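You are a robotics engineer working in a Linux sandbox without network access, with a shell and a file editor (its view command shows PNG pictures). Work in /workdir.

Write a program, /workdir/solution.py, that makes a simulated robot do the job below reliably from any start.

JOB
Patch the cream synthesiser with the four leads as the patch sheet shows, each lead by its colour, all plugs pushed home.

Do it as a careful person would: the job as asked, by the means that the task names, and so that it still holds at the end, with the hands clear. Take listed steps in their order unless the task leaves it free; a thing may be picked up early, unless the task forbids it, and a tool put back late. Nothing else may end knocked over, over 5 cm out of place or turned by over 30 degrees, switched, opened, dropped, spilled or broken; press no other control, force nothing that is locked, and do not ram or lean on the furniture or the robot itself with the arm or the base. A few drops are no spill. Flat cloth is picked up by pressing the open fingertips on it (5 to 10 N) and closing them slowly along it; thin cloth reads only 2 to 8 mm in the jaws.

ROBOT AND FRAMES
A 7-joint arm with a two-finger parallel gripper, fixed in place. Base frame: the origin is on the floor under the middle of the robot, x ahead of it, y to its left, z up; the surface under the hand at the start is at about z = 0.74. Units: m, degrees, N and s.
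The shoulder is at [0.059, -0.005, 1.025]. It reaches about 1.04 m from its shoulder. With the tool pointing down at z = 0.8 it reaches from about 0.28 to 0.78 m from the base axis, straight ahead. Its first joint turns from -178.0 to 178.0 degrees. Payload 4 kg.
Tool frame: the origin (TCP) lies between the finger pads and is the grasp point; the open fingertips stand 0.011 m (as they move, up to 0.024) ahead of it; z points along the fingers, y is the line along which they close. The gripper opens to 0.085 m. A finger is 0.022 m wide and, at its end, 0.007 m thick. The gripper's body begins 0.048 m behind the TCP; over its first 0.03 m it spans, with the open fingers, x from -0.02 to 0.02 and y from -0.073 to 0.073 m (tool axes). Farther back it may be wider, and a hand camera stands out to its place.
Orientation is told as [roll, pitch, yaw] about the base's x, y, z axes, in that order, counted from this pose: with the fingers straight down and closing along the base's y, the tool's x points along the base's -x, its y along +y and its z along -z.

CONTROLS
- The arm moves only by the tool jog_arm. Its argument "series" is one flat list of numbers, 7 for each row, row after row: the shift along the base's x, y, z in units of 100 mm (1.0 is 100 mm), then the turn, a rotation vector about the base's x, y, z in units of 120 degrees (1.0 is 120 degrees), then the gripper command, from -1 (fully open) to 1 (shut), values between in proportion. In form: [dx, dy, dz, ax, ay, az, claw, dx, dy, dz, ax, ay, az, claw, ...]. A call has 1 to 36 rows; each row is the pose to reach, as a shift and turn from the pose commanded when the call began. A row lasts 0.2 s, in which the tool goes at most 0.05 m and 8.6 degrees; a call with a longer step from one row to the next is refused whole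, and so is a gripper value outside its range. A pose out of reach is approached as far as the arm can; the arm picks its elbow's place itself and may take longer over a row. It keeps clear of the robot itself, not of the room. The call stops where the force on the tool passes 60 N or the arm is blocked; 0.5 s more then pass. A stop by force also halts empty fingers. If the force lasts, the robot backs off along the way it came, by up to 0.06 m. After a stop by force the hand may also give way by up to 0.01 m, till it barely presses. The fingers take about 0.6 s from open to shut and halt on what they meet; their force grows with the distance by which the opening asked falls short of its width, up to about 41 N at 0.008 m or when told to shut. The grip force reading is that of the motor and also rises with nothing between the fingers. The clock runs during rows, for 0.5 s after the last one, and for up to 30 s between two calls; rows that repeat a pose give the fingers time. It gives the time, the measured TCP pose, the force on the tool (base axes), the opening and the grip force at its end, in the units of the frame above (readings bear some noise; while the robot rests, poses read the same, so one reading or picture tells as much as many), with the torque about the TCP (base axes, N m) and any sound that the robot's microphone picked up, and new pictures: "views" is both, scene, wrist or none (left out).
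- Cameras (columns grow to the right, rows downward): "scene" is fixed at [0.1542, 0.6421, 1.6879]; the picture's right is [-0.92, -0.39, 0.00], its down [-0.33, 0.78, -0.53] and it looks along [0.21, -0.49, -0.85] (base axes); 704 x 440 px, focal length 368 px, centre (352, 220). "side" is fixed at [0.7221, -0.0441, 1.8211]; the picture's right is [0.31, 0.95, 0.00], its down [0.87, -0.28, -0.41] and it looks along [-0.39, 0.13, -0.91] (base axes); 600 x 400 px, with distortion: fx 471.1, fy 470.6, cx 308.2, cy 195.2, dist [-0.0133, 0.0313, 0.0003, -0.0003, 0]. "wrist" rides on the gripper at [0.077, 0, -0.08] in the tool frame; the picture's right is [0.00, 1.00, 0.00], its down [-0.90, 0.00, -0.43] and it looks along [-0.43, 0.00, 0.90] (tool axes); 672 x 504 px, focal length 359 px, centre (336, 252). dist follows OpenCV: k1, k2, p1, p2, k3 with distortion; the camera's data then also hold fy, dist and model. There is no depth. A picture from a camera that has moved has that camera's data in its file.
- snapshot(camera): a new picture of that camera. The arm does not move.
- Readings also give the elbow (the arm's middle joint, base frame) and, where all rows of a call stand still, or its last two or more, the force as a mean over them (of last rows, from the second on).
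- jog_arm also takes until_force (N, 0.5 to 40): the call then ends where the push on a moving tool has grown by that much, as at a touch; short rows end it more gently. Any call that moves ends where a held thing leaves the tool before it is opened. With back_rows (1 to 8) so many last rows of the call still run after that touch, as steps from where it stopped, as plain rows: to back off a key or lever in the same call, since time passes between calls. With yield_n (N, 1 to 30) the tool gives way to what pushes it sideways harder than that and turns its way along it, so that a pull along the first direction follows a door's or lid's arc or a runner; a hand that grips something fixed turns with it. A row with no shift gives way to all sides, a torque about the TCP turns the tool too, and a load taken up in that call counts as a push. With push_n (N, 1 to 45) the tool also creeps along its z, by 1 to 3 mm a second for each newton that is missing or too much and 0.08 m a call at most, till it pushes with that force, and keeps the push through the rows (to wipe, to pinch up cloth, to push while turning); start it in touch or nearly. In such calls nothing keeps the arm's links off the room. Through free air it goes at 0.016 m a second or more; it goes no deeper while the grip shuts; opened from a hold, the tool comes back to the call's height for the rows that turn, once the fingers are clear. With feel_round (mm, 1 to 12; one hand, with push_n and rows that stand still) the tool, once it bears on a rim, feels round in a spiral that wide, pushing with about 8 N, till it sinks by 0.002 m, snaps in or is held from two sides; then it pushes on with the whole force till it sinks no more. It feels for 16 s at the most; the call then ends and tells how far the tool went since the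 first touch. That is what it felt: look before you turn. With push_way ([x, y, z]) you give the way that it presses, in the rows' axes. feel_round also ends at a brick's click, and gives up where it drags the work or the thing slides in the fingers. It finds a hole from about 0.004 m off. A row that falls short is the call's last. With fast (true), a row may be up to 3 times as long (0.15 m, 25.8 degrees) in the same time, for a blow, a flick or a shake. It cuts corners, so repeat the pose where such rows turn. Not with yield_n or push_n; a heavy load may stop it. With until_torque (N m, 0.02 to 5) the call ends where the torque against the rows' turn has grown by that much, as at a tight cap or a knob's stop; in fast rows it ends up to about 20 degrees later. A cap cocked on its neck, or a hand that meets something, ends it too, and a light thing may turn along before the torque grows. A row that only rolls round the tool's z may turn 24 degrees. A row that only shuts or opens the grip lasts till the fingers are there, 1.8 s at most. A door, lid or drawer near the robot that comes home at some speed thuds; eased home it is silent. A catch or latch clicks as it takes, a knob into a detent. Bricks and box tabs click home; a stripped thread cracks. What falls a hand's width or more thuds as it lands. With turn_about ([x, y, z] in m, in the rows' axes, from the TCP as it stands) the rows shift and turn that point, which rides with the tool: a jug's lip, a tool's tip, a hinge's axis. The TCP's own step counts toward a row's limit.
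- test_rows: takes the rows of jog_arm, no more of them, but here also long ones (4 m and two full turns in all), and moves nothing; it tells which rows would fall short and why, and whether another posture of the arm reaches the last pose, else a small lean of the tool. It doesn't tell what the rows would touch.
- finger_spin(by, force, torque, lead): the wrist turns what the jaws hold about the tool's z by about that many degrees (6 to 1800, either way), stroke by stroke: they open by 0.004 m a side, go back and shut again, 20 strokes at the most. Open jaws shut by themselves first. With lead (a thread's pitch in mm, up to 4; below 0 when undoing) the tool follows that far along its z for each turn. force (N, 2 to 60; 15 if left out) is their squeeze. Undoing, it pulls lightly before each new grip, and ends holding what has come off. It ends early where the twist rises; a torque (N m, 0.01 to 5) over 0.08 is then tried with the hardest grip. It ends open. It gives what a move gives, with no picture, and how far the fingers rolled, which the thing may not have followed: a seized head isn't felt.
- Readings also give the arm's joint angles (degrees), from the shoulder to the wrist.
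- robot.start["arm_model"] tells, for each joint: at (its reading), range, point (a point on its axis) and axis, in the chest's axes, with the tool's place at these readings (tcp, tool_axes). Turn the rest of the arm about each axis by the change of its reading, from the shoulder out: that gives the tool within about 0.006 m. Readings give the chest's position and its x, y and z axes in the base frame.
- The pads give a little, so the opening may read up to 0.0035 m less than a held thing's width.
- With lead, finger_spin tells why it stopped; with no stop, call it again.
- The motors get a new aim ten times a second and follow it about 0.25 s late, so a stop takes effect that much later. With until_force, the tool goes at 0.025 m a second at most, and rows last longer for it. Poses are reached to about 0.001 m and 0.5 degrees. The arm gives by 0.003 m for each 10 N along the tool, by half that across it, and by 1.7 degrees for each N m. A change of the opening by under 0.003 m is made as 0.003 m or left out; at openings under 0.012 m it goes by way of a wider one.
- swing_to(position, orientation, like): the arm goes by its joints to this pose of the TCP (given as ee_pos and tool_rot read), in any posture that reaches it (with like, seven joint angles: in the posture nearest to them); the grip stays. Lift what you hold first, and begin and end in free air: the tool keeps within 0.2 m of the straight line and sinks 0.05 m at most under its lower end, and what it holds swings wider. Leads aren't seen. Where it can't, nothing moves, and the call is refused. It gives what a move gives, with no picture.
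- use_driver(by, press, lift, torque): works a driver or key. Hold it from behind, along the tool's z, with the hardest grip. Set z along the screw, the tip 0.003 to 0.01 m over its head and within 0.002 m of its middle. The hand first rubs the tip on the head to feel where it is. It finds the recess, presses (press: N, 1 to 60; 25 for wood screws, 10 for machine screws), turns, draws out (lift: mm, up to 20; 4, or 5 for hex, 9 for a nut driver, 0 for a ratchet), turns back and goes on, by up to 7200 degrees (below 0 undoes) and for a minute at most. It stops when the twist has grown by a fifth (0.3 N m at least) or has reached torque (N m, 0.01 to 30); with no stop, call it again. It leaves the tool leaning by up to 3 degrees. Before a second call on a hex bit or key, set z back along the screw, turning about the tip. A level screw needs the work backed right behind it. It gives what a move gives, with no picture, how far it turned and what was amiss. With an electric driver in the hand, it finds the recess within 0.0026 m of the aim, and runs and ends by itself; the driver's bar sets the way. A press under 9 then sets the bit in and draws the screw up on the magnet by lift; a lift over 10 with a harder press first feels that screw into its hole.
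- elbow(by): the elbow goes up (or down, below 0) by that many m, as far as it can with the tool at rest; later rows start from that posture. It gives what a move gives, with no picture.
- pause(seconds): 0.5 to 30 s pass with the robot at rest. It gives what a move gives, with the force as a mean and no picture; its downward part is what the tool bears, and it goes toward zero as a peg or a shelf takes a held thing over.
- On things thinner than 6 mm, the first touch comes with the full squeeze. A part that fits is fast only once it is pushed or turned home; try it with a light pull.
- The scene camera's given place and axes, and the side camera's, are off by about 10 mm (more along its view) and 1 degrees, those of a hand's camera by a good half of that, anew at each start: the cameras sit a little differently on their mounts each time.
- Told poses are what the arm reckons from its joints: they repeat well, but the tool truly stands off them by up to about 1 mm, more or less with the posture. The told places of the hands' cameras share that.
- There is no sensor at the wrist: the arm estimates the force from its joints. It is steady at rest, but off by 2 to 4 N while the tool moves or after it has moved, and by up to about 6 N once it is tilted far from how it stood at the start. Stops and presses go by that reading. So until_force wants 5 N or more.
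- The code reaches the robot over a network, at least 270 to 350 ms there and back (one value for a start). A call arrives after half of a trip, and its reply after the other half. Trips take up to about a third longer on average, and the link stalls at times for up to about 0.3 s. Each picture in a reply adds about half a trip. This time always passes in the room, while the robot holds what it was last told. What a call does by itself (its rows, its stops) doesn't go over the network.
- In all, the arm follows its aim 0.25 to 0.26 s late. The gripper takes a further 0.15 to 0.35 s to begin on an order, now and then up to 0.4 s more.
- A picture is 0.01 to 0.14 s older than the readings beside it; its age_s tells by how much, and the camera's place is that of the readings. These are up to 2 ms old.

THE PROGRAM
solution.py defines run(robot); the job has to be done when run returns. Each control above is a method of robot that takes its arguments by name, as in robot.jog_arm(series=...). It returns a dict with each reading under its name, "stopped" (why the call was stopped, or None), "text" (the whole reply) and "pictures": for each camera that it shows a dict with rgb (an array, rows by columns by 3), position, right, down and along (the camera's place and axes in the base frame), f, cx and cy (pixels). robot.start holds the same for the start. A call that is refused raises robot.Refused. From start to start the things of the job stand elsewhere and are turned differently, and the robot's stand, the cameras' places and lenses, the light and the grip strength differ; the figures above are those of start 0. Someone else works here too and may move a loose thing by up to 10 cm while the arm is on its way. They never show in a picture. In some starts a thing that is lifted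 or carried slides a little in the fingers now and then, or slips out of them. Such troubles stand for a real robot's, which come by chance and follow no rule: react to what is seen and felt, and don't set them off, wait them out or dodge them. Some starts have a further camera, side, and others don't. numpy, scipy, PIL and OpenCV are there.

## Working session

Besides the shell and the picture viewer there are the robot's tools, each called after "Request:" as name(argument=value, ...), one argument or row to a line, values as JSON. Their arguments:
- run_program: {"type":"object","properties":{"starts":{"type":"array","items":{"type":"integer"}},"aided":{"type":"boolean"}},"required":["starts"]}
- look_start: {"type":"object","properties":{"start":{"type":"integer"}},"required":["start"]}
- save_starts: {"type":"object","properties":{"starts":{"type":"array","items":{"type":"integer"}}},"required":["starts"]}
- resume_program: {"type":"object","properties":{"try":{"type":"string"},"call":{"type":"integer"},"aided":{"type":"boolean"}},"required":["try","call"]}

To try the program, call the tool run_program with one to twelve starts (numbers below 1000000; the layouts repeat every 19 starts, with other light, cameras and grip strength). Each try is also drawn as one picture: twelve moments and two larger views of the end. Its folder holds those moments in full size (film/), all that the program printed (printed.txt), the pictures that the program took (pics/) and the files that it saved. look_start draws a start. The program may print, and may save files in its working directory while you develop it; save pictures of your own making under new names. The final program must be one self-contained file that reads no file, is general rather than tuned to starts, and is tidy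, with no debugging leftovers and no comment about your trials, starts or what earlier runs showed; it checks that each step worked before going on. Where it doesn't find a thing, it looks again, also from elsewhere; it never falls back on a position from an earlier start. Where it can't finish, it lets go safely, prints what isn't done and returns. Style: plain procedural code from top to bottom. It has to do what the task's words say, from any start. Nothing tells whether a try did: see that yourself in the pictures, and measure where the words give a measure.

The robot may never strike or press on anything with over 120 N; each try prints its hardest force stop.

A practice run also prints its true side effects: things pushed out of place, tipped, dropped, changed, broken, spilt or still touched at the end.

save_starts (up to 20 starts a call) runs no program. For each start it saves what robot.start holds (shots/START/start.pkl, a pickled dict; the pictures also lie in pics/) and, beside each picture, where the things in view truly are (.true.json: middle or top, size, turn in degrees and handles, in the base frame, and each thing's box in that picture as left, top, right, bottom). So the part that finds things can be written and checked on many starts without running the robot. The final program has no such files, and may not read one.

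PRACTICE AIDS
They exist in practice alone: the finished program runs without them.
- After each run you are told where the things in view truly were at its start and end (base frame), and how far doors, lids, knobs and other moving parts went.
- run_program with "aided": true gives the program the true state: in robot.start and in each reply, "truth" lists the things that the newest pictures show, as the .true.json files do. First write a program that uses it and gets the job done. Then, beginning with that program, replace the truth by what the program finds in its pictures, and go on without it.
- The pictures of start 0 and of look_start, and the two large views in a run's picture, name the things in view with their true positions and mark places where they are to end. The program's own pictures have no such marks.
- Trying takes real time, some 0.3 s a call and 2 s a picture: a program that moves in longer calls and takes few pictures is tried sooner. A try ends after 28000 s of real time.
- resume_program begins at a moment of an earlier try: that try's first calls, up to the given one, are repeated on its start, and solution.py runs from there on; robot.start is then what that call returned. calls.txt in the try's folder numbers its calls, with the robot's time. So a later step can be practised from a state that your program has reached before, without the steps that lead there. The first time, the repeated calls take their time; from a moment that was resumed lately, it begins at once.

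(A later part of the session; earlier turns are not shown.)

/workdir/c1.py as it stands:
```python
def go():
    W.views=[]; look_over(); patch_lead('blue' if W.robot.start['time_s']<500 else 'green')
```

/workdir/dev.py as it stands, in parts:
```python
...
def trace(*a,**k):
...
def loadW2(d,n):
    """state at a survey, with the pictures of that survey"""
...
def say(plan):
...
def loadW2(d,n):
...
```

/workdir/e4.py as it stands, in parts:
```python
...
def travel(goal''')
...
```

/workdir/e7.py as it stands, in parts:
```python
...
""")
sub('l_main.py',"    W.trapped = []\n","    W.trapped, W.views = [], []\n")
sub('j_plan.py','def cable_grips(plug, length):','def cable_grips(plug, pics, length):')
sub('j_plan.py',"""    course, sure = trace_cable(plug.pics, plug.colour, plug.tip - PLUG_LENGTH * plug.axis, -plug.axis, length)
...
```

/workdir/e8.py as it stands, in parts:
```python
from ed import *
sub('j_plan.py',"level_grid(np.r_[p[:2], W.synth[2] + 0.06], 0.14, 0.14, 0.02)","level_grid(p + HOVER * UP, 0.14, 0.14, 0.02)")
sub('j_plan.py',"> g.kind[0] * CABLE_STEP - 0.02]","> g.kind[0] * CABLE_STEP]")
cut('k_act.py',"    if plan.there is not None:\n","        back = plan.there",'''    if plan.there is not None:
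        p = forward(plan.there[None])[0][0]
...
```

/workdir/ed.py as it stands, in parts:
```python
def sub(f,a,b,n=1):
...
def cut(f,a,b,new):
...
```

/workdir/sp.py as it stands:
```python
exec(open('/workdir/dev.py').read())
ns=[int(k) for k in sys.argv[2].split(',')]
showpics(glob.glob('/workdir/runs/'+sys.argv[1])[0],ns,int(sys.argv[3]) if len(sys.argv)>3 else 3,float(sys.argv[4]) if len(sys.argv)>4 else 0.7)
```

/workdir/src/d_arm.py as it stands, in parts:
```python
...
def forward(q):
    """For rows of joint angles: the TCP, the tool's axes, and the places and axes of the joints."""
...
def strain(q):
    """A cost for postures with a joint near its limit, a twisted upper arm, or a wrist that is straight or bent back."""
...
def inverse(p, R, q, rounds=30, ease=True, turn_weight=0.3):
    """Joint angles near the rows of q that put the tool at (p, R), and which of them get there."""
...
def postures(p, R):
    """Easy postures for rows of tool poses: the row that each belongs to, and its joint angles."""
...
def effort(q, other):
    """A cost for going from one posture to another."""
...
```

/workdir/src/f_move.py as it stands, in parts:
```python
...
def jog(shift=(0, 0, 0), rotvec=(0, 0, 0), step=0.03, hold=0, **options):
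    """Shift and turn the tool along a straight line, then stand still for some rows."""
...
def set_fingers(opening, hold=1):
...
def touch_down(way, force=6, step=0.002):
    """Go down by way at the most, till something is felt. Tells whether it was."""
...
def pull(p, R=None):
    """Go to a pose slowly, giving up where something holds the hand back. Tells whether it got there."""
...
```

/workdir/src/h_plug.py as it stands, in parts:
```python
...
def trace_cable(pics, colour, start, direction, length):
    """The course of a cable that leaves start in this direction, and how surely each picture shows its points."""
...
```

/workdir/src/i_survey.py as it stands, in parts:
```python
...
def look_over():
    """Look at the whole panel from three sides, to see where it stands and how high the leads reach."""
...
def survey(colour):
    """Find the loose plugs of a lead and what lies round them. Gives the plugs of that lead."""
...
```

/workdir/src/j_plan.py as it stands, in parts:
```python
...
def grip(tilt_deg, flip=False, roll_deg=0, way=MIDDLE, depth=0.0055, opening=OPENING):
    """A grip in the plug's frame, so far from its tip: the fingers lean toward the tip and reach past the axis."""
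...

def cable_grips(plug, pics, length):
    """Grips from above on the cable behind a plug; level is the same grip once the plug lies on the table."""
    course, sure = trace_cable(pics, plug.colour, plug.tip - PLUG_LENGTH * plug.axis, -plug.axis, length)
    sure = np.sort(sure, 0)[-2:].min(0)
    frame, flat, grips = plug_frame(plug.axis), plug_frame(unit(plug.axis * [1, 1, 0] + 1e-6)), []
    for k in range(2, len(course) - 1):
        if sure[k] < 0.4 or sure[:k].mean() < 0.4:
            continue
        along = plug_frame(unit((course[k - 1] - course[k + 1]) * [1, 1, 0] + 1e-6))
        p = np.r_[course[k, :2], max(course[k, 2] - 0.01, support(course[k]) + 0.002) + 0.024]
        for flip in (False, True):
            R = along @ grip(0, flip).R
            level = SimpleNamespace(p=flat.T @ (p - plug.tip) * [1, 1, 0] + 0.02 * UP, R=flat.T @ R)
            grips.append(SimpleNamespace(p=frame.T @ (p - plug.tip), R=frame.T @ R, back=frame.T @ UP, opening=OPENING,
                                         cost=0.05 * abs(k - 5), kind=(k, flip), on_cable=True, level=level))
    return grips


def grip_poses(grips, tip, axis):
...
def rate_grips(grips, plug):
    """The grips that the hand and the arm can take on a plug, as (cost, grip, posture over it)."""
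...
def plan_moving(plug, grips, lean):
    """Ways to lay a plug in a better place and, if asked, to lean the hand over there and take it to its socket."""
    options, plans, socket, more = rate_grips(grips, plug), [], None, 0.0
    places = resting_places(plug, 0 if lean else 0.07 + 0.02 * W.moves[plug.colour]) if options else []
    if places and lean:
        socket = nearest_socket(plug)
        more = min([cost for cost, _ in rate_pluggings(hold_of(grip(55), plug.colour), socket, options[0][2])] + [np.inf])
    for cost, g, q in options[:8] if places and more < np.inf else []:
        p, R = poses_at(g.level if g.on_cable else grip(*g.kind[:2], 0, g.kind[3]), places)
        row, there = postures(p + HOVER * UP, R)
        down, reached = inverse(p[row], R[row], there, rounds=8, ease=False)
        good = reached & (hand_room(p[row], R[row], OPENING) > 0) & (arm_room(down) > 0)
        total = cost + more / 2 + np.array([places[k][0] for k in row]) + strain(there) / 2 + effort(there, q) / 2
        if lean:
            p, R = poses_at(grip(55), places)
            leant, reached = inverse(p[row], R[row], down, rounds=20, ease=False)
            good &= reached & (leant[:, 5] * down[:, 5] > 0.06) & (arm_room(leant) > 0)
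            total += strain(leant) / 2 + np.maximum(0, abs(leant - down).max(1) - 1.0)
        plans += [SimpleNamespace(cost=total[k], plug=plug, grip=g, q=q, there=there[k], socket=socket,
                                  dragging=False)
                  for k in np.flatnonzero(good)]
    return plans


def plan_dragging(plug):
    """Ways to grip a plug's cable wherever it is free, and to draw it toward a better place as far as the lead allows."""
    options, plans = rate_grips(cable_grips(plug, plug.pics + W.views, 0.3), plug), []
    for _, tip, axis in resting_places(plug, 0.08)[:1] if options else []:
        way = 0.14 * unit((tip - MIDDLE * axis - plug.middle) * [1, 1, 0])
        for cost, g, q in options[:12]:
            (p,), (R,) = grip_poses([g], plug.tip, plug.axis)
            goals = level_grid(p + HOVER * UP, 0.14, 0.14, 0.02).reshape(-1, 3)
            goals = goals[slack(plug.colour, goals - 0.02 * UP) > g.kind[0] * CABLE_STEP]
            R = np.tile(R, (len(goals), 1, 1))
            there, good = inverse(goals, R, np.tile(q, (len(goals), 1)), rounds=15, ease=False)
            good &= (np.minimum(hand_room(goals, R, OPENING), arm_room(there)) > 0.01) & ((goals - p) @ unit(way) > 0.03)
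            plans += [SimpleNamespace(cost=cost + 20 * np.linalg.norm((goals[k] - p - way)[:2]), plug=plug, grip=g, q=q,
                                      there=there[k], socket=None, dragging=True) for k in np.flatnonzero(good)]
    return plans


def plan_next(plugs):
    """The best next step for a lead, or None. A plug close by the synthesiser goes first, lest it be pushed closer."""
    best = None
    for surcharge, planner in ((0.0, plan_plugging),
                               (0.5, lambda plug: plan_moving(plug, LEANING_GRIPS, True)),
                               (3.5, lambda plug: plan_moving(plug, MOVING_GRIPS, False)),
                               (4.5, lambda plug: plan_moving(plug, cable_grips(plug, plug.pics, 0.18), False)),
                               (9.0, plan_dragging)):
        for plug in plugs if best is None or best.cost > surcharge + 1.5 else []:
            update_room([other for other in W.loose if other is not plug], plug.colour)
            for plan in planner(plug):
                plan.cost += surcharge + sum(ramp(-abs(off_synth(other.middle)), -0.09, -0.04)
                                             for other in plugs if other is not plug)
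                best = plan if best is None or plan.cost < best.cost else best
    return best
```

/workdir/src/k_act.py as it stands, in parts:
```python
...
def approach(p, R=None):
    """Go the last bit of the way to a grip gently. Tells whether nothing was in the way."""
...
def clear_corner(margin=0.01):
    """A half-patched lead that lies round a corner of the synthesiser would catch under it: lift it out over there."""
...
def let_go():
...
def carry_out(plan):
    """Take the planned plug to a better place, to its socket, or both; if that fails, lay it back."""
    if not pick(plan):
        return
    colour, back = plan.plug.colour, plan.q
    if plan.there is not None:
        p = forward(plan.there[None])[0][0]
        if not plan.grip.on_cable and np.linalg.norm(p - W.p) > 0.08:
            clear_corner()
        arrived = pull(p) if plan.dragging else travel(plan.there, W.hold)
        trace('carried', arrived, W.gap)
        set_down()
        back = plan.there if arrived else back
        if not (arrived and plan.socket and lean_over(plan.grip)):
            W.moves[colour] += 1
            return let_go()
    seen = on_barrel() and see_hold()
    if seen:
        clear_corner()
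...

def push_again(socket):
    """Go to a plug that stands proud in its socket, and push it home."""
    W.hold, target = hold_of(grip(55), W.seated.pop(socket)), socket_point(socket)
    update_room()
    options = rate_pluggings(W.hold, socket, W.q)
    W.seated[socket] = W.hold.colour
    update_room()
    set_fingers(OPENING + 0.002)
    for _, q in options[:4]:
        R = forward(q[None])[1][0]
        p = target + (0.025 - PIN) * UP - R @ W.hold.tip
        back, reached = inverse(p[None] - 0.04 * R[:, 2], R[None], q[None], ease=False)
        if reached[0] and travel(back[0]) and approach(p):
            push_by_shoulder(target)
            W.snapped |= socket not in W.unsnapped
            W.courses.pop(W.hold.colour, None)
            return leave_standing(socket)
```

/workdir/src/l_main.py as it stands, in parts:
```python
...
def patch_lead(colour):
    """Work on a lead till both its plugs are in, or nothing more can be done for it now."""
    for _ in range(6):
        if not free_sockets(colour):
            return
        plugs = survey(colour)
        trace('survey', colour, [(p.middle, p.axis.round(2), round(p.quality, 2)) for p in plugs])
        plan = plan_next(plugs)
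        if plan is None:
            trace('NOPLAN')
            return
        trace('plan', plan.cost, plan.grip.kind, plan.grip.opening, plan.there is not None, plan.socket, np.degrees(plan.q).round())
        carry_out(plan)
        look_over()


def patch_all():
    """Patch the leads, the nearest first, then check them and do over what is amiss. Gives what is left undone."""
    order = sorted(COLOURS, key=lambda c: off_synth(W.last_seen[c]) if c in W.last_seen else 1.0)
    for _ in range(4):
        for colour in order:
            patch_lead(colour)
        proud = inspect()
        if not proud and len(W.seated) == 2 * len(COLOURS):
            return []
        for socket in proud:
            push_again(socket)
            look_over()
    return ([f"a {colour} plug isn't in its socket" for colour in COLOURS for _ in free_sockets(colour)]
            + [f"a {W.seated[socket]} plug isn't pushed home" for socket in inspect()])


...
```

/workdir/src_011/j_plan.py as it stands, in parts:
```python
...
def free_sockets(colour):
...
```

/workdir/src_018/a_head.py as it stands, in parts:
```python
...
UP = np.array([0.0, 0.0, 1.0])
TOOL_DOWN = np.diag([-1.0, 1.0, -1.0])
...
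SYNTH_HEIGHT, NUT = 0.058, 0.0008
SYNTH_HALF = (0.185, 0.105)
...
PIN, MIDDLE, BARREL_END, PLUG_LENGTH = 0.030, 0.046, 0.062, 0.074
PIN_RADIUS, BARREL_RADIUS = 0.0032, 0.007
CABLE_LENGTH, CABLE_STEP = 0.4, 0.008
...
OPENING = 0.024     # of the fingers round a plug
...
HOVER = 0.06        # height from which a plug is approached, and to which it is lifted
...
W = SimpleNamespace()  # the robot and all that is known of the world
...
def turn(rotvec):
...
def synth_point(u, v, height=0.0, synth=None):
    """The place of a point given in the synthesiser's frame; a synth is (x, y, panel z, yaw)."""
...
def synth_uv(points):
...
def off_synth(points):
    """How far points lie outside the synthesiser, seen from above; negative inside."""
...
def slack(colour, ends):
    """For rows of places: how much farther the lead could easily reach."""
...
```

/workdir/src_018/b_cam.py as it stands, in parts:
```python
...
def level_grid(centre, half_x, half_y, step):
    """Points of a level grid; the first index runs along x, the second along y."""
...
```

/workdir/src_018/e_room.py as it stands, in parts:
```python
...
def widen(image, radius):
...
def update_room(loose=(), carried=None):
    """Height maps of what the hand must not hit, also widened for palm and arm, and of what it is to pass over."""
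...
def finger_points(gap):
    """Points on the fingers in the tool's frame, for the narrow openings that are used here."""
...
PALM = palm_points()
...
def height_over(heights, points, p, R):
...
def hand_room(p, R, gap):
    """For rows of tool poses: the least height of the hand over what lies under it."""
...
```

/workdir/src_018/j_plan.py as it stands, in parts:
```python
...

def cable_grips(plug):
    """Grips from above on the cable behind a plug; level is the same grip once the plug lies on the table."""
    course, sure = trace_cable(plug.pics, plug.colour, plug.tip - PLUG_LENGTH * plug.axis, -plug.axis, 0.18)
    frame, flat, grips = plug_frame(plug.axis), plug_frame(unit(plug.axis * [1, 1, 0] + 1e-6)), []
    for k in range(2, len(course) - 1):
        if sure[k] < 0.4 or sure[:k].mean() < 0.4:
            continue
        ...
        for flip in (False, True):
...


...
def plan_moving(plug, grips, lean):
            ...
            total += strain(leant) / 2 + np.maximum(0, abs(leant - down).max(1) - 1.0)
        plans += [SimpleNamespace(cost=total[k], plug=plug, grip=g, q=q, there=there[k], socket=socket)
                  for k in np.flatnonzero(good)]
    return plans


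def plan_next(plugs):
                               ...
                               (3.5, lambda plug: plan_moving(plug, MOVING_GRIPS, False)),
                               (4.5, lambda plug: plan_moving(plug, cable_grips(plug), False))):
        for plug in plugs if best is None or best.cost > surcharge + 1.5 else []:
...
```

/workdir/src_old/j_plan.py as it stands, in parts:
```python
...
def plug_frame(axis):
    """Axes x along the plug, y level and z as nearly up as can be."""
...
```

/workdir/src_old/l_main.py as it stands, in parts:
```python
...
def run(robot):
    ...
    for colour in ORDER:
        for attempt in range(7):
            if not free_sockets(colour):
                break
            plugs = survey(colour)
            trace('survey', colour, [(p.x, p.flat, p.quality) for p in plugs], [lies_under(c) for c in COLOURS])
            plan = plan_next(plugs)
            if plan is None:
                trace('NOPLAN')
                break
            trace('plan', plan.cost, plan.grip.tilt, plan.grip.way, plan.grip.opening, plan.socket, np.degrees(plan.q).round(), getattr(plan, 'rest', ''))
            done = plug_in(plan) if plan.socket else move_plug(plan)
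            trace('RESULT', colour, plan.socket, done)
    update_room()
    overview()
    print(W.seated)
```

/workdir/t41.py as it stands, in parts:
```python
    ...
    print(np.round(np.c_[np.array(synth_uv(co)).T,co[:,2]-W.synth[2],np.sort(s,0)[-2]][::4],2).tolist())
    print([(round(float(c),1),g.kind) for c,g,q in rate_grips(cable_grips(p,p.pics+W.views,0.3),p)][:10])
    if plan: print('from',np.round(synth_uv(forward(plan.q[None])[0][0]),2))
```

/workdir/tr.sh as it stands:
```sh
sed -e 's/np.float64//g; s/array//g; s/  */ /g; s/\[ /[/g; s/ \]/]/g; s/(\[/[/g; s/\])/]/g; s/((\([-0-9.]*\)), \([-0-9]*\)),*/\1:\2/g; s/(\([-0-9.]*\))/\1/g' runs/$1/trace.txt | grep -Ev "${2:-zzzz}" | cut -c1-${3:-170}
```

```bash
cd /workdir && cat > e9.py <<'E'
from ed import *
cut('j_plan.py','def plan_dragging(plug):','def plan_next','')
sub('j_plan.py','''cable_grips(plug, plug.pics, 0.18), False)),
                               (9.0, plan_dragging)):''','''cable_grips(plug), False))):''')
sub('j_plan.py','def cable_grips(plug, pics, length):','def cable_grips(plug):')
sub('j_plan.py','trace_cable(pics, plug.colour, plug.tip - PLUG_LENGTH * plug.axis, -plug.axis, length)','trace_cable(plug.pics + W.views, plug.colour, plug.tip - PLUG_LENGTH * plug.axis, -plug.axis, 0.18)')
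sub('j_plan.py',',\n                                  dragging=False)',')')
cut('k_act.py',"    if plan.there is not None:\n","        trace('carried'",'''    if plan.there is not None:
        if not plan.grip.on_cable and np.linalg.norm(forward(plan.there[None])[0][0] - W.p) > 0.08:
            clear_corner()
        arrived = travel(plan.there, W.hold)
''')
sub('k_act.py','def push_again(socket):','''def peel_off(plug):
    """Part a lead from the synthesiser's side: put the shut fingers behind it at the corner, and run them along it.

    Tells whether that could be tried.
    """
    uv, toward_cable = np.array(synth_uv(plug.middle)), np.array(synth_uv(W.synth[:3] - plug.axis))
    out = np.sign(uv) * np.eye(2)[np.argmax(abs(uv) - SYNTH_HALF)]
    along = np.sign(toward_cable) * (out == 0)
    corner = (out + along) * SYNTH_HALF
    stops = [corner - 0.02 * out + 0.032 * along, corner + 0.06 * out + 0.032 * along, uv + 0.06 * out]
    stops = synth_point(*np.transpose(stops), 0.026 - SYNTH_HEIGHT)
    path = np.concatenate([np.linspace(a, b, 10) for a, b in zip(stops, stops[1:])])
    update_room()
    R = np.array([turn(yaw * UP) @ TOOL_DOWN for yaw in np.radians(np.r_[0:360:15])])
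    R = R[[hand_room(path, np.tile(axes, (len(path), 1, 1)), 0.0).min() > 0 for axes in R]]
    row, q = postures(np.tile(stops[0] + HOVER * UP, (len(R), 1)), R)
    last, reached = inverse(stops[-1], R[row], q, ease=False) if len(q) else (q, False)
    if not 0 < off_synth(plug.middle) < 0.03 or not np.any(reached):
        return False
    set_fingers(0.0)
    if travel(q[np.argmin(strain(q) + strain(last) + effort(q, W.q) / 2 + 99 * ~reached)]) and approach(stops[0] + 0.004 * UP):
        touch_down(0.01)
        jog(0.0015 * UP)
        for stop in stops[1:]:
            pull(np.r_[stop[:2], W.p[2]])
            trace('peeled', W.p - stop, W.force, pic=True)
    pull(W.p + HOVER * UP)
    set_fingers(OPENING)
    return True


def push_again(socket):''')
cut('l_main.py',"    for _ in range(6):\n        if not free_sockets","def patch_all",'''    for attempt in range(7):
        if not free_sockets(colour):
            return
        plugs = survey(colour)
        trace('survey', colour, [(p.middle, p.axis.round(2), round(p.quality, 2)) for p in plugs])
        plan = plan_next(plugs)
        awkward = plan is None or (plan.cost > 6 and attempt % 2 == 0)
        if not (awkward and any(peel_off(plug) for plug in plugs)):
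            if plan is None:
                trace('NOPLAN')
                return
            trace('plan', plan.cost, plan.grip.kind, plan.grip.opening, plan.there is not None, plan.socket, np.degrees(plan.q).round())
            carry_out(plan)
        look_over()


''')
E
python3 e9.py; sed -i 's/cable_grips(p,p.pics+W.views,0.3)/cable_grips(p)/' t41.py; python3 t41.py | grep start; grep -h " plan " runs/018*/trace.txt | awk '{print $4}' | sort -n | tail -12 | tr '\n' ' '; python3 mkres.py c1.py 018_start29:112 018_start31:598
```

```text
018_start29 112 NONE 0.8
018_start29 749 NONE 0.8
018_start31 598 5.76 (9, False) None to [0.25 0.08] by 0.056 turn 0 1.7
4.3055 4.4373 4.7539 4.9888 5.1487 5.4717 5.6628 6.0388 6.7844 7.1322 7.5811 8.726 1999 solution.py
```

Request:
resume_program(
  try="018_start29",
  call=112,
  aided=true,
)

```text
start 29: the program ran to its end; ended at 798 s after 188 calls; force stops 0; side effects: none; picture: runs/025_start29/film.png
truly, at the start (base frame, m): red patch lead middle [0.448, 0.562, 0.744]; red patch plug middle [0.318, 0.532, 0.747], turned 100.0 degrees; red patch plug middle [0.315, 0.572, 0.747], turned -91.0 degrees; blue patch lead middle [0.49, -0.004, 0.744]; blue patch plug middle [0.361, -0.036, 0.747], turned 102.0 degrees; blue patch plug middle [0.357, 0.004, 0.747], turned -90.0 degrees; yellow patch lead middle [0.439, -0.088, 0.744]; yellow patch plug middle [0.307, -0.109, 0.747], turned 97.0 degrees; yellow patch plug middle [0.307, -0.069, 0.747], turned -96.0 degrees; green patch lead middle [0.448, -0.203, 0.744]; green patch plug middle [0.314, -0.206, 0.747], turned 90.0 degrees; green patch plug middle [0.32, -0.166, 0.747], turned -104.0 degrees; patch synthesiser amplifier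 knob middle [0.492, 0.1, 0.807], turned to 135.0 degrees (shut 0.0, open 270.0); patch synthesiser modulator knob middle [0.487, 0.185, 0.807], turned to 135.0 degrees (shut 0.0, open 270.0)
truly, at the end (base frame, m): red patch lead middle [0.448, 0.562, 0.744]; red patch plug middle [0.318, 0.532, 0.747], turned 100.0 degrees; red patch plug middle [0.315, 0.572, 0.747], turned -91.0 degrees; blue patch lead middle [0.491, 0.053, 0.79]; blue patch plug middle [0.446, 0.097, 0.805], turned 66.0 degrees; blue patch plug middle [0.345, 0.025, 0.747], turned -81.0 degrees; yellow patch lead middle [0.439, -0.088, 0.744]; yellow patch plug middle [0.307, -0.109, 0.747], turned 96.0 degrees; yellow patch plug middle [0.307, -0.069, 0.747], turned -96.0 degrees; green patch lead middle [0.448, -0.203, 0.744]; green patch plug middle [0.314, -0.206, 0.747], turned 90.0 degrees; green patch plug middle [0.32, -0.166, 0.747], turned -104.0 degrees; patch synthesiser oscillator knob middle [0.478, 0.354, 0.807], turned to 135.0 degrees (shut 0.0, open 270.0); patch synthesiser filter knob middle [0.483, 0.27, 0.807], turned to 135.0 degrees (shut 0.0, open 270.0); patch synthesiser middle [0.421, 0.224, 0.77], turned -87.0 degrees; patch synthesiser modulator knob middle [0.487, 0.185, 0.807], turned to 135.0 degrees (shut 0.0, open 270.0)
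truly, parts that move: patch synthesiser amplifier knob turns from 0 (shut) to 270 (open) degrees: 135 at the start, 135 to 135 on the way, 135 at the end; patch synthesiser modulator knob turns from 0 (shut) to 270 (open) degrees: 135 at the start, 135 to 135 on the way, 135 at the end; patch synthesiser filter knob turns from 0 (shut) to 270 (open) degrees: 135 at the start, 135 to 135 on the way, 135 at the end; patch synthesiser oscillator knob turns from 0 (shut) to 270 (open) degrees: 135 at the start, 135 to 135 on the way, 135 at the end
```

```bash
cd /workdir; sh tr.sh 025_start29 'hold|holes|offset|aim|entered' 170
```

```text
7 292 wires 3 {'blue': 0.075}
13 303 survey blue [([0.3534, 0.026 , 0.7481], [-0.99, -0.13, -0.03], 0.79)]
22 333 peeled [0.0005 0.0002 -0.0005] [-0.8 1.1 -0.3]
24 343 peeled [-0.001 -0.0007 -0.001] [-0.7 -0.6 0.4]
33 365 wires 3 {'blue': 0.072}
39 376 survey blue [([0.3535, 0.0255, 0.7472], [-0.99, -0.15, -0.03], 0.81)]
47 406 peeled [-0.0004 0.0005 -0.0006] [-0.2 -0.7 -0.4]
49 416 peeled [0.0001 -0.0006 -0.0007] [0.8 -0.8 -0.4]
58 438 wires 3 {'blue': 0.074}
64 449 survey blue [([0.3537, 0.0252, 0.748], [-0.99, -0.15, -0.03], 0.79)]
73 480 peeled [-0.0001 0. -0.0006] [-1.9 0.2 0.7]
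75 490 peeled [-0.0001 -0.0003 -0.0008] [0.3 0.5 1.4]
84 511 wires 3 {'blue': 0.074}
90 522 survey blue [([0.3537, 0.0251, 0.7477], [-0.99, -0.14, -0.04], 0.8)]
99 551 peeled [-0.0031 0.0645 -0.0022] [-0.5 -1.1 3.4]
102 555 peeled [0.1999 0.0803 -0.0023] [0.7 -1.5 3.4]
111 576 wires 3 {'blue': 0.067}
117 587 survey blue [([0.3536, 0.0252, 0.7474], [-0.99, -0.15, -0.03], 0.8)]
126 619 peeled [-0. 0.0003 -0.0005] [0. 0. 0.4]
128 629 peeled [-0.0003 -0.0003 -0.0008] [-1.3 -0.8 0.6]
137 650 wires 3 {'blue': 0.074}
143 661 survey blue [([0.3537, 0.0254, 0.7476], [-0.99, -0.15, -0.03], 0.8)]
152 693 peeled [-0.0003 0.0003 -0.0011] [-1.5 0.4 0.3]
154 703 peeled [0.0003 -0.0001 -0.001] [-0.2 0.5 0.1]
163 725 wires 3 {'blue': 0.068}
169 736 survey blue [([0.3537, 0.0253, 0.7474], [-0.99, -0.14, -0.03], 0.81)]
177 766 peeled [0.0006 -0.0006 -0.0005] [-0.8 -0.3 0.6]
179 776 peeled [-0.0008 0.0008 -0.0008] [-0.2 -0.7 1.]
188 798 wires 3 {'blue': 0.075}
188 798 swingforce [2.7 2.8 3.2 4.1 4.2]
```

```bash
cd /workdir && python3 sp.py 025_start29 22,24,33,39 2 0.7
```

```text
(no output)
```

View /workdir/v/a.png

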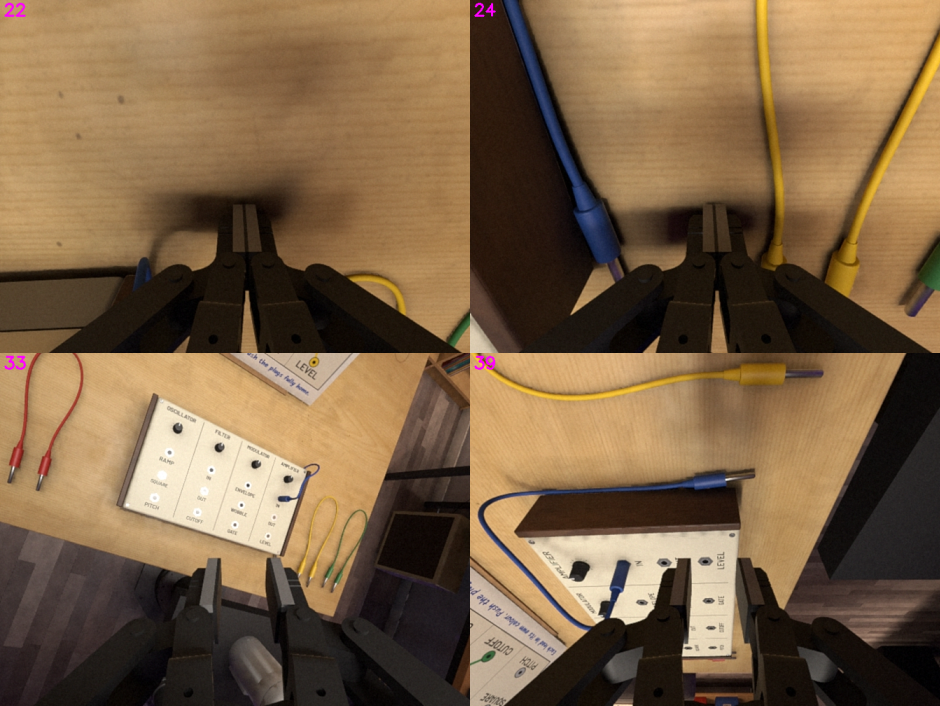

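```bash
cd /workdir && cat > e10.py <<'E'
from ed import *
cut('k_act.py','def peel_off(plug):','def push_again','''def peel_off(plug):
    """Part a lead from the synthesiser's side: grip its cable where it is free, draw it out, and run the loosened
    fingers along it to the plug. Tells whether that could be tried.
    """
    way = plan_peeling(plug)
    if way is None:
        return False
    q, stops = way
    set_fingers(OPENING)
    if travel(q) and approach(stops[0] + 0.003 * UP):
        touch_down(0.008)
        jog(0.0015 * UP)
        for opening, stop in zip((0.0, 0.012), stops[1:]):
            set_fingers(opening)
            pull(np.r_[stop[:2], W.p[2]])
            trace('peeled', W.p - stop, W.gap, W.force, pic=True)
    let_go()
    return True


''')
sub('j_plan.py','def plan_next(plugs):','''def plan_peeling(plug):
    """For a lead that lies along the synthesiser's side: the posture over the nearest place where the fingers can
    straddle its cable, and the TCP's stops from there out and on to the plug. None if there is no such way.
    """
    uv, tail = np.array(synth_uv(plug.middle)), plug.tip - PLUG_LENGTH * plug.axis
    out = synth_point(*(np.sign(uv) * np.eye(2)[np.argmax(abs(uv) - SYNTH_HALF)])) - W.synth[:3]
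    along = np.cross(UP, out) * np.sign(np.cross(UP, out) @ plug.axis)
    R = np.array([plug_frame(along) @ grip(0, flip).R for flip in (False, True)])
    course = trace_cable(plug.pics + W.views, plug.colour, tail, -plug.axis, 0.3)[0]
    update_room()
    heights, hand = widen(W.room.fixed, 0.004), np.r_[PALM, finger_points(OPENING)]
    for entry in course[np.cumprod(course[:, 2] < W.table + 0.05) > 0] if 0 < off_synth(plug.middle) < 0.03 else []:
        stops = np.array([entry, entry + (0.045 + (tail - entry) @ out) * out, tail + 0.07 * out])
        stops[:, 2] = W.table + 0.026
        path = np.concatenate([np.linspace(a, b, 15) for a, b in zip(stops, stops[1:])])
        free = R[[height_over(heights, hand, path, np.tile(axes, (len(path), 1, 1))).min() > 0 for axes in R]]
        row, q = postures(np.tile(stops[0] + HOVER * UP, (len(free), 1)), free)
        if len(q):
            last, reached = inverse(stops[-1], free[row], q, ease=False)
            if reached.any():
                return q[reached][np.argmin((strain(q) + strain(last) + effort(q, W.q) / 2)[reached])], stops
    return None


def plan_next(plugs):''')
E
python3 e10.py; python3 -c "
exec(open('dev.py').read())
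for d,n,c in (('018_start29',112,'blue'),('018_start29',749,'blue'),('018_start31',598,'green'),('018_start19',79,'blue'),('018_start28',114,'blue')):
    loadW2(d,n); r=plan_peeling([p for p in W.loose if p.colour==c][0]); print(d,n,r and (np.degrees(r[0]).round(),np.round(synth_uv(r[1]),3).T.tolist()))
"; python3 mkres.py c1.py 018_start29:112 018_start31:598
```

```text
018_start29 112 (array([-1., 41., -8., 92.,  7., 48., -7.]), [[0.195, 0.131], [0.236, 0.131], [0.261, -0.05]])
018_start29 749 (array([-2., 40., -8., 92.,  7., 48., -7.]), [[0.196, 0.13], [0.237, 0.13], [0.262, -0.049]])
018_start31 598 None
018_start19 79 None
018_start28 114 None
2012 solution.py
```

Request:
resume_program(
  try="018_start29",
  call=112,
  aided=true,
)

```text
start 29: the program ran to its end; ended at 652 s after 158 calls; force stops 0; side effects: none; picture: runs/026_start29/film.png
truly, at the start (base frame, m): red patch lead middle [0.448, 0.562, 0.744]; red patch plug middle [0.318, 0.532, 0.747], turned 100.0 degrees; red patch plug middle [0.315, 0.572, 0.747], turned -91.0 degrees; blue patch lead middle [0.49, -0.004, 0.744]; blue patch plug middle [0.361, -0.036, 0.747], turned 102.0 degrees; blue patch plug middle [0.357, 0.004, 0.747], turned -90.0 degrees; yellow patch lead middle [0.439, -0.088, 0.744]; yellow patch plug middle [0.307, -0.109, 0.747], turned 97.0 degrees; yellow patch plug middle [0.307, -0.069, 0.747], turned -96.0 degrees; green patch lead middle [0.448, -0.203, 0.744]; green patch plug middle [0.314, -0.206, 0.747], turned 90.0 degrees; green patch plug middle [0.32, -0.166, 0.747], turned -104.0 degrees; patch synthesiser amplifier knob middle [0.492, 0.1, 0.807], turned to 135.0 degrees (shut 0.0, open 270.0); patch synthesiser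 modulator knob middle [0.487, 0.185, 0.807], turned to 135.0 degrees (shut 0.0, open 270.0)
truly, at the end (base frame, m): red patch lead middle [0.448, 0.562, 0.744]; red patch plug middle [0.318, 0.532, 0.747], turned 100.0 degrees; red patch plug middle [0.315, 0.572, 0.747], turned -91.0 degrees; blue patch lead middle [0.427, 0.21, 0.831]; blue patch plug middle [0.446, 0.098, 0.805], turned 67.0 degrees; blue patch plug middle [0.393, 0.265, 0.805], turned -152.0 degrees; yellow patch lead middle [0.443, -0.08, 0.744]; yellow patch plug middle [0.316, -0.11, 0.747], turned 103.0 degrees; yellow patch plug middle [0.307, -0.069, 0.747], turned -94.0 degrees; green patch lead middle [0.447, -0.203, 0.744]; green patch plug middle [0.314, -0.206, 0.747], turned 90.0 degrees; green patch plug middle [0.319, -0.165, 0.747], turned -102.0 degrees; patch synthesiser amplifier knob middle [0.492, 0.1, 0.807], turned to 135.0 degrees (shut 0.0, open 270.0); patch synthesiser modulator knob middle [0.487, 0.185, 0.807], turned to 135.0 degrees (shut 0.0, open 270.0); patch synthesiser filter knob middle [0.483, 0.27, 0.807], turned to 135.0 degrees (shut 0.0, open 270.0)
truly, parts that move: patch synthesiser amplifier knob turns from 0 (shut) to 270 (open) degrees: 135 at the start, 135 to 135 on the way, 135 at the end; patch synthesiser modulator knob turns from 0 (shut) to 270 (open) degrees: 135 at the start, 135 to 135 on the way, 135 at the end; patch synthesiser filter knob turns from 0 (shut) to 270 (open) degrees: 135 at the start, 135 to 135 on the way, 135 at the end; patch synthesiser oscillator knob turns from 0 (shut) to 270 (open) degrees: 135 at the start, 135 to 135 on the way, 135 at the end
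```

```bash
cd /workdir; sh tr.sh 026_start29 'hold|holes|offset|aim|entered' 150; python3 -c "
exec(open('dev.py').read())
for d,n,c in (('018_start19',79,'blue'),('018_start28',114,'blue')):
    loadW2(d,n); p=[p for p in W.loose if p.colour==c][0]
    co,s=trace_cable(p.pics+W.views,c,p.tip-PLUG_LENGTH*p.axis,-p.axis,0.3)
    print(np.round(np.c_[np.array(synth_uv(co)).T,co[:,2]-W.table,np.sort(s,0)[-2]][14:30:2],3).tolist())
"
```

```text
7 292 wires 3 {'blue': 0.077}
13 303 survey blue [([0.353 , 0.0259, 0.7472], [-0.99, -0.13, -0.03], 0.78)]
24 336 peeled [-0.0014 0.0227 -0.0019] 0.0027 [-0.8 -1.6 4.8]
28 341 peeled [0.169 0.0549 -0.0018] 0.012 [-1.9 -0.4 4.]
37 362 wires 3 {'blue': 0.075}
43 372 survey blue [([0.3507, 0.0237, 0.7479], [-0.99, -0.16, -0.03], 0.78)]
54 406 peeled [-0.0006 0.0007 -0.0018] 0.0027 [-3.2 1.3 2.5]
58 412 peeled [0.1333 0.025 -0.0017] 0.0115 [-0.8 -1.4 3.1]
67 434 wires 3 {'blue': 0.061}
73 444 survey blue [([0.3157, 0.0232, 0.7472], [-0.99, -0.1 , -0.02], 0.78)]
73 444 plan 7.6826 (15, True, 0, 0.017) 0.024 True None [-5. 24. -12. 130. 7. 41. -7.]
77 462 again 0.8575 1.0 0.7799
80 470 gripped 0.0065 [-1.5 0.5 1.7]
84 483 carried True 0.0065
96 514 wires 3 {'blue': 0.07}
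104 528 survey blue [([0.3661, -0.0232, 0.747], [-0.9 , -0.44, -0.], 0.71)]
104 528 plan 3.4953 (0, False, 0, 0.046) 0.024 True (1, 1) [-1. 22. 5. 130. -5. 27. -144.]
109 549 again 0.8028 1.0 0.6876
112 557 gripped 0.0135 [-1.5 -0.9 0.7]
115 568 corner 0.0129 [0.185 0.105] 18 True [0.24 0.16 0.25] [-3.5 1.8 -0.8]
117 572 carried True 0.0135
124 583 slid [-0.0188 -0.0039 -0.001] [True True True] 0
126 587 slid [-0.0139 -0.0015 -0.0006] [True True True] 0
128 590 slid [-0.0032 0.0014 0.0001] [True True True] 0
130 594 leant 0.0135 [-0.3 -0.5 1.4] [0. 0.0007 -0.0007]
132 597 corner 0.0129 [0.185 0.105] 0 False [0.34 0.07 0.01] [-0.8 -1.2 0.7]
146 626 TEXT None : snap
147 627 pushed True [8.3:7 5.4:8 2.4:6] [0.0001 0.0002 -0.0289] [-2.1 -5.1 16.7]
158 652 wires 3 {'blue': 0.07}
158 652 swingforce [2.4 2.6 2.8 3.7 4.]
[[0.19, 0.046, 0.009, 0.31], [0.19, 0.062, 0.01, 0.923], [0.189, 0.078, 0.009, 0.615], [0.188, 0.094, 0.009, 0.752], [0.187, 0.11, 0.012, 0.939], [0.185, 0.121, 0.021, 0.987], [0.18, 0.126, 0.036, 0.95], [0.172, 0.124, 0.049, 0.719]]
[[0.189, 0.033, 0.005, 0.475], [0.188, 0.049, 0.007, 0.717], [0.188, 0.064, 0.012, 0.516], [0.188, 0.08, 0.015, 0.519], [0.189, 0.096, 0.013, 0.731], [0.185, 0.11, 0.019, 0.467], [0.181, 0.119, 0.032, 0.381], [0.177, 0.12, 0.047, 0.543]]
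```

```bash
cd /workdir && cat > e11.py <<'E'
from ed import *
cut('k_act.py',"    if travel(q) and approach(stops[0]","            trace('peeled'",'''    if travel(q) and approach(stops[0]):
        for opening, stop in zip((0.0, 0.012), stops[1:]):
            set_fingers(opening)
            pull(stop)
''')
cut('j_plan.py',"    R = np.array([plug_frame(along) @ grip(0, flip)","def plan_next",'''    grips = [grip(tilt, flip, way=0, depth=0.005) for tilt in (0, 20) for flip in (False, True)]
    offsets, R = grip_poses(grips, np.zeros(3), along)
    course = trace_cable(plug.pics + W.views, plug.colour, tail, -plug.axis, 0.3)[0]
    update_room()
    heights, hand = widen(W.room.fixed, 0.004), np.r_[PALM, finger_points(OPENING)]
    for entry in course[np.cumprod(course[:, 2] < W.table + 0.05) > 0] if 0 < off_synth(plug.middle) < 0.03 else []:
        stops = np.array([entry, entry + (0.045 + (tail - entry) @ out) * out, tail + 0.07 * out])
        stops[:, 2] = W.table + BARREL_RADIUS
        path = np.concatenate([np.linspace(a, b, 15) for a, b in zip(stops, stops[1:])])
        free = np.flatnonzero([height_over(heights, hand, path + offset, np.tile(axes, (len(path), 1, 1))).min() > 0
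                               for offset, axes in zip(offsets, R)])
        row, q = postures(stops[0] + offsets[free] + HOVER * UP, R[free])
        if len(q):
            last, reached = inverse(stops[-1] + offsets[free[row]], R[free[row]], q, ease=False)
            k = np.argmin(np.where(reached, strain(q) + strain(last) + effort(q, W.q) / 2, np.inf))
            if reached[k]:
                return q[k], stops + offsets[free[row[k]]]
    return None


''')
E
python3 e11.py; python3 -c "
exec(open('dev.py').read())
for d,n,c in (('018_start29',112,'blue'),('018_start29',749,'blue'),('018_start19',79,'blue'),('018_start28',114,'blue')):
    loadW2(d,n); r=plan_peeling([p for p in W.loose if p.colour==c][0]); print(d,n,r and (np.degrees(r[0]).round(),np.round(synth_uv(r[1]),3).T.tolist()))
"; python3 mkres.py c1.py 018_start29:112 018_start31:598
```

```text
018_start29 112 (array([ 5., 53.,  1., 67., -1., 80., -1.]), [[0.188, 0.132], [0.236, 0.132], [0.261, -0.041]])
018_start29 749 (array([ 5., 53.,  1., 67., -1., 80., -0.]), [[0.191, 0.13], [0.237, 0.13], [0.262, -0.041]])
018_start19 79 (array([-15.,  51.,  -1.,  72.,   3.,  77.,   6.]), [[0.183, 0.133], [0.248, 0.133], [0.273, -0.055]])
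018_start28 114 None
2013 solution.py
```

Request:
resume_program(
  try="018_start29",
  call=112,
  aided=true,
)

```text
start 29: the program ran to its end; ended at 584 s after 129 calls; force stops 0; side effects: none; picture: runs/027_start29/film.png
truly, at the start (base frame, m): red patch lead middle [0.448, 0.562, 0.744]; red patch plug middle [0.318, 0.532, 0.747], turned 100.0 degrees; red patch plug middle [0.315, 0.572, 0.747], turned -91.0 degrees; blue patch lead middle [0.49, -0.004, 0.744]; blue patch plug middle [0.361, -0.036, 0.747], turned 102.0 degrees; blue patch plug middle [0.357, 0.004, 0.747], turned -90.0 degrees; yellow patch lead middle [0.439, -0.088, 0.744]; yellow patch plug middle [0.307, -0.109, 0.747], turned 97.0 degrees; yellow patch plug middle [0.307, -0.069, 0.747], turned -96.0 degrees; green patch lead middle [0.448, -0.203, 0.744]; green patch plug middle [0.314, -0.206, 0.747], turned 90.0 degrees; green patch plug middle [0.32, -0.166, 0.747], turned -104.0 degrees; patch synthesiser amplifier knob middle [0.492, 0.1, 0.807], turned to 135.0 degrees (shut 0.0, open 270.0); patch synthesiser modulator knob middle [0.487, 0.185, 0.807], turned to 135.0 degrees (shut 0.0, open 270.0)
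truly, at the end (base frame, m): red patch lead middle [0.448, 0.562, 0.744]; red patch plug middle [0.318, 0.532, 0.747], turned 100.0 degrees; red patch plug middle [0.315, 0.572, 0.747], turned -91.0 degrees; blue patch lead middle [0.402, 0.153, 0.897]; blue patch plug middle [0.45, 0.089, 0.806], turned 68.0 degrees; blue patch plug middle [0.395, 0.256, 0.805], turned 112.0 degrees; yellow patch lead middle [0.439, -0.089, 0.744]; yellow patch plug middle [0.307, -0.109, 0.747], turned 96.0 degrees; yellow patch plug middle [0.307, -0.069, 0.747], turned -97.0 degrees; green patch lead middle [0.448, -0.203, 0.744]; green patch plug middle [0.314, -0.206, 0.747], turned 90.0 degrees; green patch plug middle [0.32, -0.166, 0.747], turned -104.0 degrees; patch synthesiser amplifier knob middle [0.496, 0.091, 0.807], turned to 135.0 degrees (shut 0.0, open 270.0); patch synthesiser modulator knob middle [0.491, 0.176, 0.807], turned to 135.0 degrees (shut 0.0, open 270.0); patch synthesiser filter knob middle [0.485, 0.261, 0.807], turned to 135.0 degrees (shut 0.0, open 270.0); patch synthesiser middle [0.424, 0.215, 0.77], turned -86.0 degrees
truly, parts that move: patch synthesiser amplifier knob turns from 0 (shut) to 270 (open) degrees: 135 at the start, 135 to 135 on the way, 135 at the end; patch synthesiser modulator knob turns from 0 (shut) to 270 (open) degrees: 135 at the start, 135 to 135 on the way, 135 at the end; patch synthesiser filter knob turns from 0 (shut) to 270 (open) degrees: 135 at the start, 135 to 135 on the way, 135 at the end; patch synthesiser oscillator knob turns from 0 (shut) to 270 (open) degrees: 135 at the start, 135 to 135 on the way, 135 at the end
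```

```bash
cd /workdir; sh tr.sh 027_start29 'hold|holes|offset|aim|entered' 150
```

```text
7 292 wires 3 {'blue': 0.076}
13 303 survey blue [([0.3533, 0.0259, 0.748], [-0.99, -0.13, -0.03], 0.79)]
21 333 peeled [-0.0004 0.0002 0.0001] 0.0032 [-0.8 0.9 1.]
24 343 peeled [0.0003 -0.0008 -0.0007] 0.0125 [-0.6 -1.2 0.9]
33 364 wires 3 {'blue': 0.075}
39 375 survey blue [([0.3476, 0.0236, 0.7477], [-1. , -0.03, -0.04], 0.79)]
39 375 plan 6.3689 (21, True) 0.024 True None [-2. 36. -3. 100. 2. 44. -71.]
44 393 again 0.9098 1.0 0.7822
48 402 gripped 0.0032 [-1.3 -0.6 0.2]
52 412 TAUT [-6.3 12.8 -2.1]
52 412 carried False 0.0032
65 442 MOVED 0.5655478 True [0.0031 -0.0082 0. 0.0121]
65 442 wires 3 {'blue': 0.055}
81 471 survey blue [([0.5347, -0.0209, 0.7467], [-0.14, -0.99, 0.], 0.72)]
81 471 plan 1.9959 (15, False, 0, 0.046) 0.024 True (1, 1) [9. 40. 3. 95. 17. 50. -116.]
85 487 again 0.7914 1.0 0.6934
88 495 gripped 0.0135 [-0.6 0.4 2.3]
92 508 carried True 0.0135
99 520 slid [0.0034 0.0045 -0.003] [True True True] 0
101 524 leant 0.014 [-1.9 -1.9 0.4] [-0.0009 -0.0006 -0.0004]
105 535 corner 0.0399 [0.185 0.105] 18 True [0.23 0.15 0.25] [0.1 0.2 0.2]
117 558 TEXT None : snap
118 559 pushed True [13.2:15 9.7:15 7.4:14 4.6:15 2.5:17] [0.0028 0.0006 -0.0285] [2.7 -3.9 22.8]
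129 583 wires 3 {'blue': 0.154}
129 583 swingforce [2.2 2.3 2.4 2.6 14.4]
```

```bash
cd /workdir && python3 sp.py 027_start29 21,24,52,61 2 0.6
```

```text
(no output)
```

View /workdir/v/a.png

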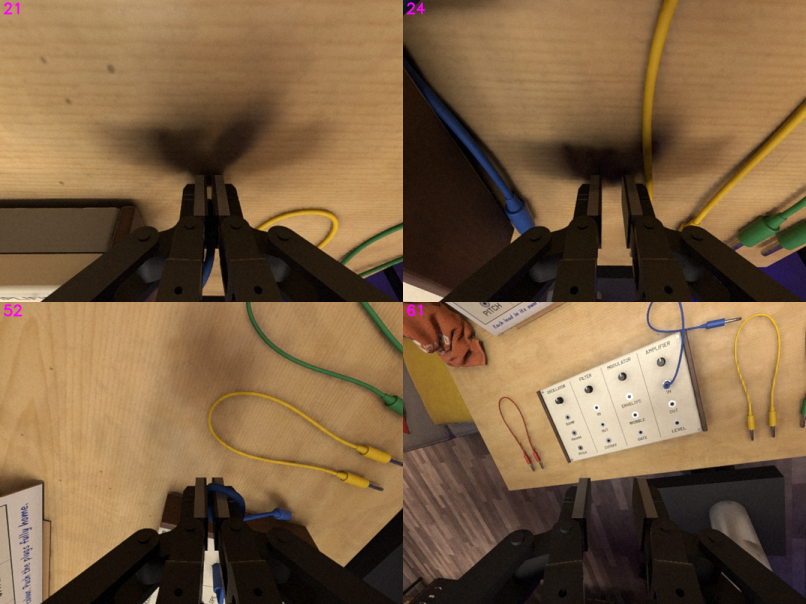

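```bash
cd /workdir && cp -r src src_peel && cat > e12.py <<'E'
from ed import *
cut('k_act.py','def peel_off(plug):','def push_again','')
cut('j_plan.py','def plan_peeling(plug):','def plan_next','''def plan_hoisting(plug):
    """Ways to grip a plug's cable wherever it is free, to hoist the plug by it, and to lower it farther out."""
    plans = []
    for cost, g, q in rate_grips(cable_grips(plug, 0.3), plug)[:12]:
        (p,), (R,) = grip_poses([g], plug.tip, plug.axis)
        low = level_grid(np.r_[p[:2], W.table + 0.04], 0.14, 0.14, 0.02).reshape(-1, 3)
        low = low[(hand_room(low, np.tile(R, (len(low), 1, 1)), OPENING) > 0) & (off_synth(low) > 0.04)]
        tops = (low[:, None] + np.c_[np.r_[0.08:0.23:0.02]] * UP).reshape(-1, 3)
        tops = tops[slack(plug.colour, tops - 0.02 * UP) > g.kind[0] * CABLE_STEP - 0.01]
        total = cost + 10 * (0.35 + W.table - tops[:, 2] - np.minimum(off_synth(tops), 0.08))
        total += 3 * np.linalg.norm((tops - p)[:, :2], axis=1)
        best = np.argsort(total)[:20]
        there, reached = inverse(tops[best], R, np.tile(q, (len(best), 1)), ease=False) if len(best) else (best, best)
        plans += [SimpleNamespace(cost=total[best[k]], plug=plug, grip=g, q=q, there=there[k], socket=None, hoist=True)
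                  for k in np.flatnonzero(reached)]
    return plans


''')
sub('j_plan.py','def cable_grips(plug):','def cable_grips(plug, length):')
sub('j_plan.py','-plug.axis, 0.18)','-plug.axis, length)')
sub('j_plan.py','''cable_grips(plug), False))):''','''cable_grips(plug, 0.13), False)),
                               (5.5, plan_hoisting)):''')
sub('j_plan.py','there=there[k], socket=socket)\n','there=there[k], socket=socket, hoist=False)\n')
sub('k_act.py','''        if not plan.grip.on_cable and np.linalg.norm(forward(plan.there[None])[0][0] - W.p) > 0.08:
            clear_corner()
        arrived = travel(plan.there, W.hold)
''','''        p = forward(plan.there[None])[0][0]
        if not plan.grip.on_cable and np.linalg.norm(p - W.p) > 0.08:
            clear_corner()
        arrived = pull(p) if plan.hoist else travel(plan.there, W.hold)
''')
cut('l_main.py',"        awkward =","def patch_all",'''        if plan is None:
            trace('NOPLAN')
            return
        trace('plan', plan.cost, plan.grip.kind, plan.grip.opening, plan.there is not None, plan.socket, np.degrees(plan.q).round())
        carry_out(plan)
        look_over()


''')
sub('l_main.py','for attempt in range(7):','for _ in range(6):')
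E
python3 e12.py; python3 -c "
exec(open('dev.py').read())
for d,n,c in (('018_start29',112,'blue'),('018_start29',749,'blue'),('018_start19',79,'blue'),('018_start28',114,'blue'),('018_start31',598,'green')):
    loadW2(d,n); pl=[p for p in W.loose if p.colour==c]; plan=plan_next(pl); print(d,n,say(plan))
    r=plan_hoisting(pl[0])
    if r: r=min(r,key=lambda p:p.cost); print('   ',say(r),forward(r.there[None])[0][0][2]-W.table)
"; python3 mkres.py c1.py 018_start29:112 018_start31:598
```

```text
018_start29 112 7.40 (24, True) None to [0.23 0.07] by 0.072 turn 0
    1.90 (24, True) None to [0.23 0.07] by 0.072 turn 0 0.240000000000001
018_start29 749 7.38 (24, True) None to [0.23 0.07] by 0.072 turn 0
    1.88 (24, True) None to [0.23 0.07] by 0.072 turn 0 0.2400000000000001
018_start19 79 4.99 (-15, False, -10, 0.046) (1, 1) to [0.38 0.05] by 0.219 turn 17
018_start28 114 8.76 (0, False, -10, 0.017) None to [ 0.33 -0.17] by 0.143 turn 3
018_start31 598 5.76 (9, False) None to [0.25 0.08] by 0.056 turn 0
    0.58 (9, False) None to [0.26 0.05] by 0.072 turn 0 0.2599999999999999
1986 solution.py
```

Request:
resume_program(
  try="018_start29",
  call=112,
  aided=true,
)

```text
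start 29: the program ran to its end; ended at 590 s after 128 calls; force stops 0; side effects: none; picture: runs/028_start29/film.png
truly, at the start (base frame, m): red patch lead middle [0.448, 0.562, 0.744]; red patch plug middle [0.318, 0.532, 0.747], turned 100.0 degrees; red patch plug middle [0.315, 0.572, 0.747], turned -91.0 degrees; blue patch lead middle [0.49, -0.004, 0.744]; blue patch plug middle [0.361, -0.036, 0.747], turned 102.0 degrees; blue patch plug middle [0.357, 0.004, 0.747], turned -90.0 degrees; yellow patch lead middle [0.439, -0.088, 0.744]; yellow patch plug middle [0.307, -0.109, 0.747], turned 97.0 degrees; yellow patch plug middle [0.307, -0.069, 0.747], turned -96.0 degrees; green patch lead middle [0.448, -0.203, 0.744]; green patch plug middle [0.314, -0.206, 0.747], turned 90.0 degrees; green patch plug middle [0.32, -0.166, 0.747], turned -104.0 degrees; patch synthesiser amplifier knob middle [0.492, 0.1, 0.807], turned to 135.0 degrees (shut 0.0, open 270.0); patch synthesiser modulator knob middle [0.487, 0.185, 0.807], turned to 135.0 degrees (shut 0.0, open 270.0)
truly, at the end (base frame, m): red patch lead middle [0.448, 0.562, 0.744]; red patch plug middle [0.318, 0.532, 0.747], turned 100.0 degrees; red patch plug middle [0.315, 0.572, 0.747], turned -91.0 degrees; blue patch lead middle [0.38, 0.174, 0.85]; blue patch plug middle [0.446, 0.097, 0.806], turned 67.0 degrees; blue patch plug middle [0.393, 0.265, 0.805], turned 133.0 degrees; yellow patch lead middle [0.439, -0.088, 0.744]; yellow patch plug middle [0.307, -0.109, 0.747], turned 96.0 degrees; yellow patch plug middle [0.307, -0.069, 0.747], turned -96.0 degrees; green patch lead middle [0.448, -0.203, 0.744]; green patch plug middle [0.314, -0.206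, 0.747], turned 90.0 degrees; green patch plug middle [0.32, -0.166, 0.747], turned -104.0 degrees; patch synthesiser amplifier knob middle [0.492, 0.1, 0.807], turned to 135.0 degrees (shut 0.0, open 270.0); patch synthesiser modulator knob middle [0.487, 0.185, 0.807], turned to 135.0 degrees (shut 0.0, open 270.0); patch synthesiser filter knob middle [0.483, 0.27, 0.807], turned to 135.0 degrees (shut 0.0, open 270.0); patch synthesiser middle [0.421, 0.224, 0.77], turned -87.0 degrees
truly, parts that move: patch synthesiser amplifier knob turns from 0 (shut) to 270 (open) degrees: 135 at the start, 135 to 135 on the way, 135 at the end; patch synthesiser modulator knob turns from 0 (shut) to 270 (open) degrees: 135 at the start, 135 to 135 on the way, 135 at the end; patch synthesiser filter knob turns from 0 (shut) to 270 (open) degrees: 135 at the start, 135 to 135 on the way, 135 at the end; patch synthesiser oscillator knob turns from 0 (shut) to 270 (open) degrees: 135 at the start, 135 to 135 on the way, 135 at the end
```

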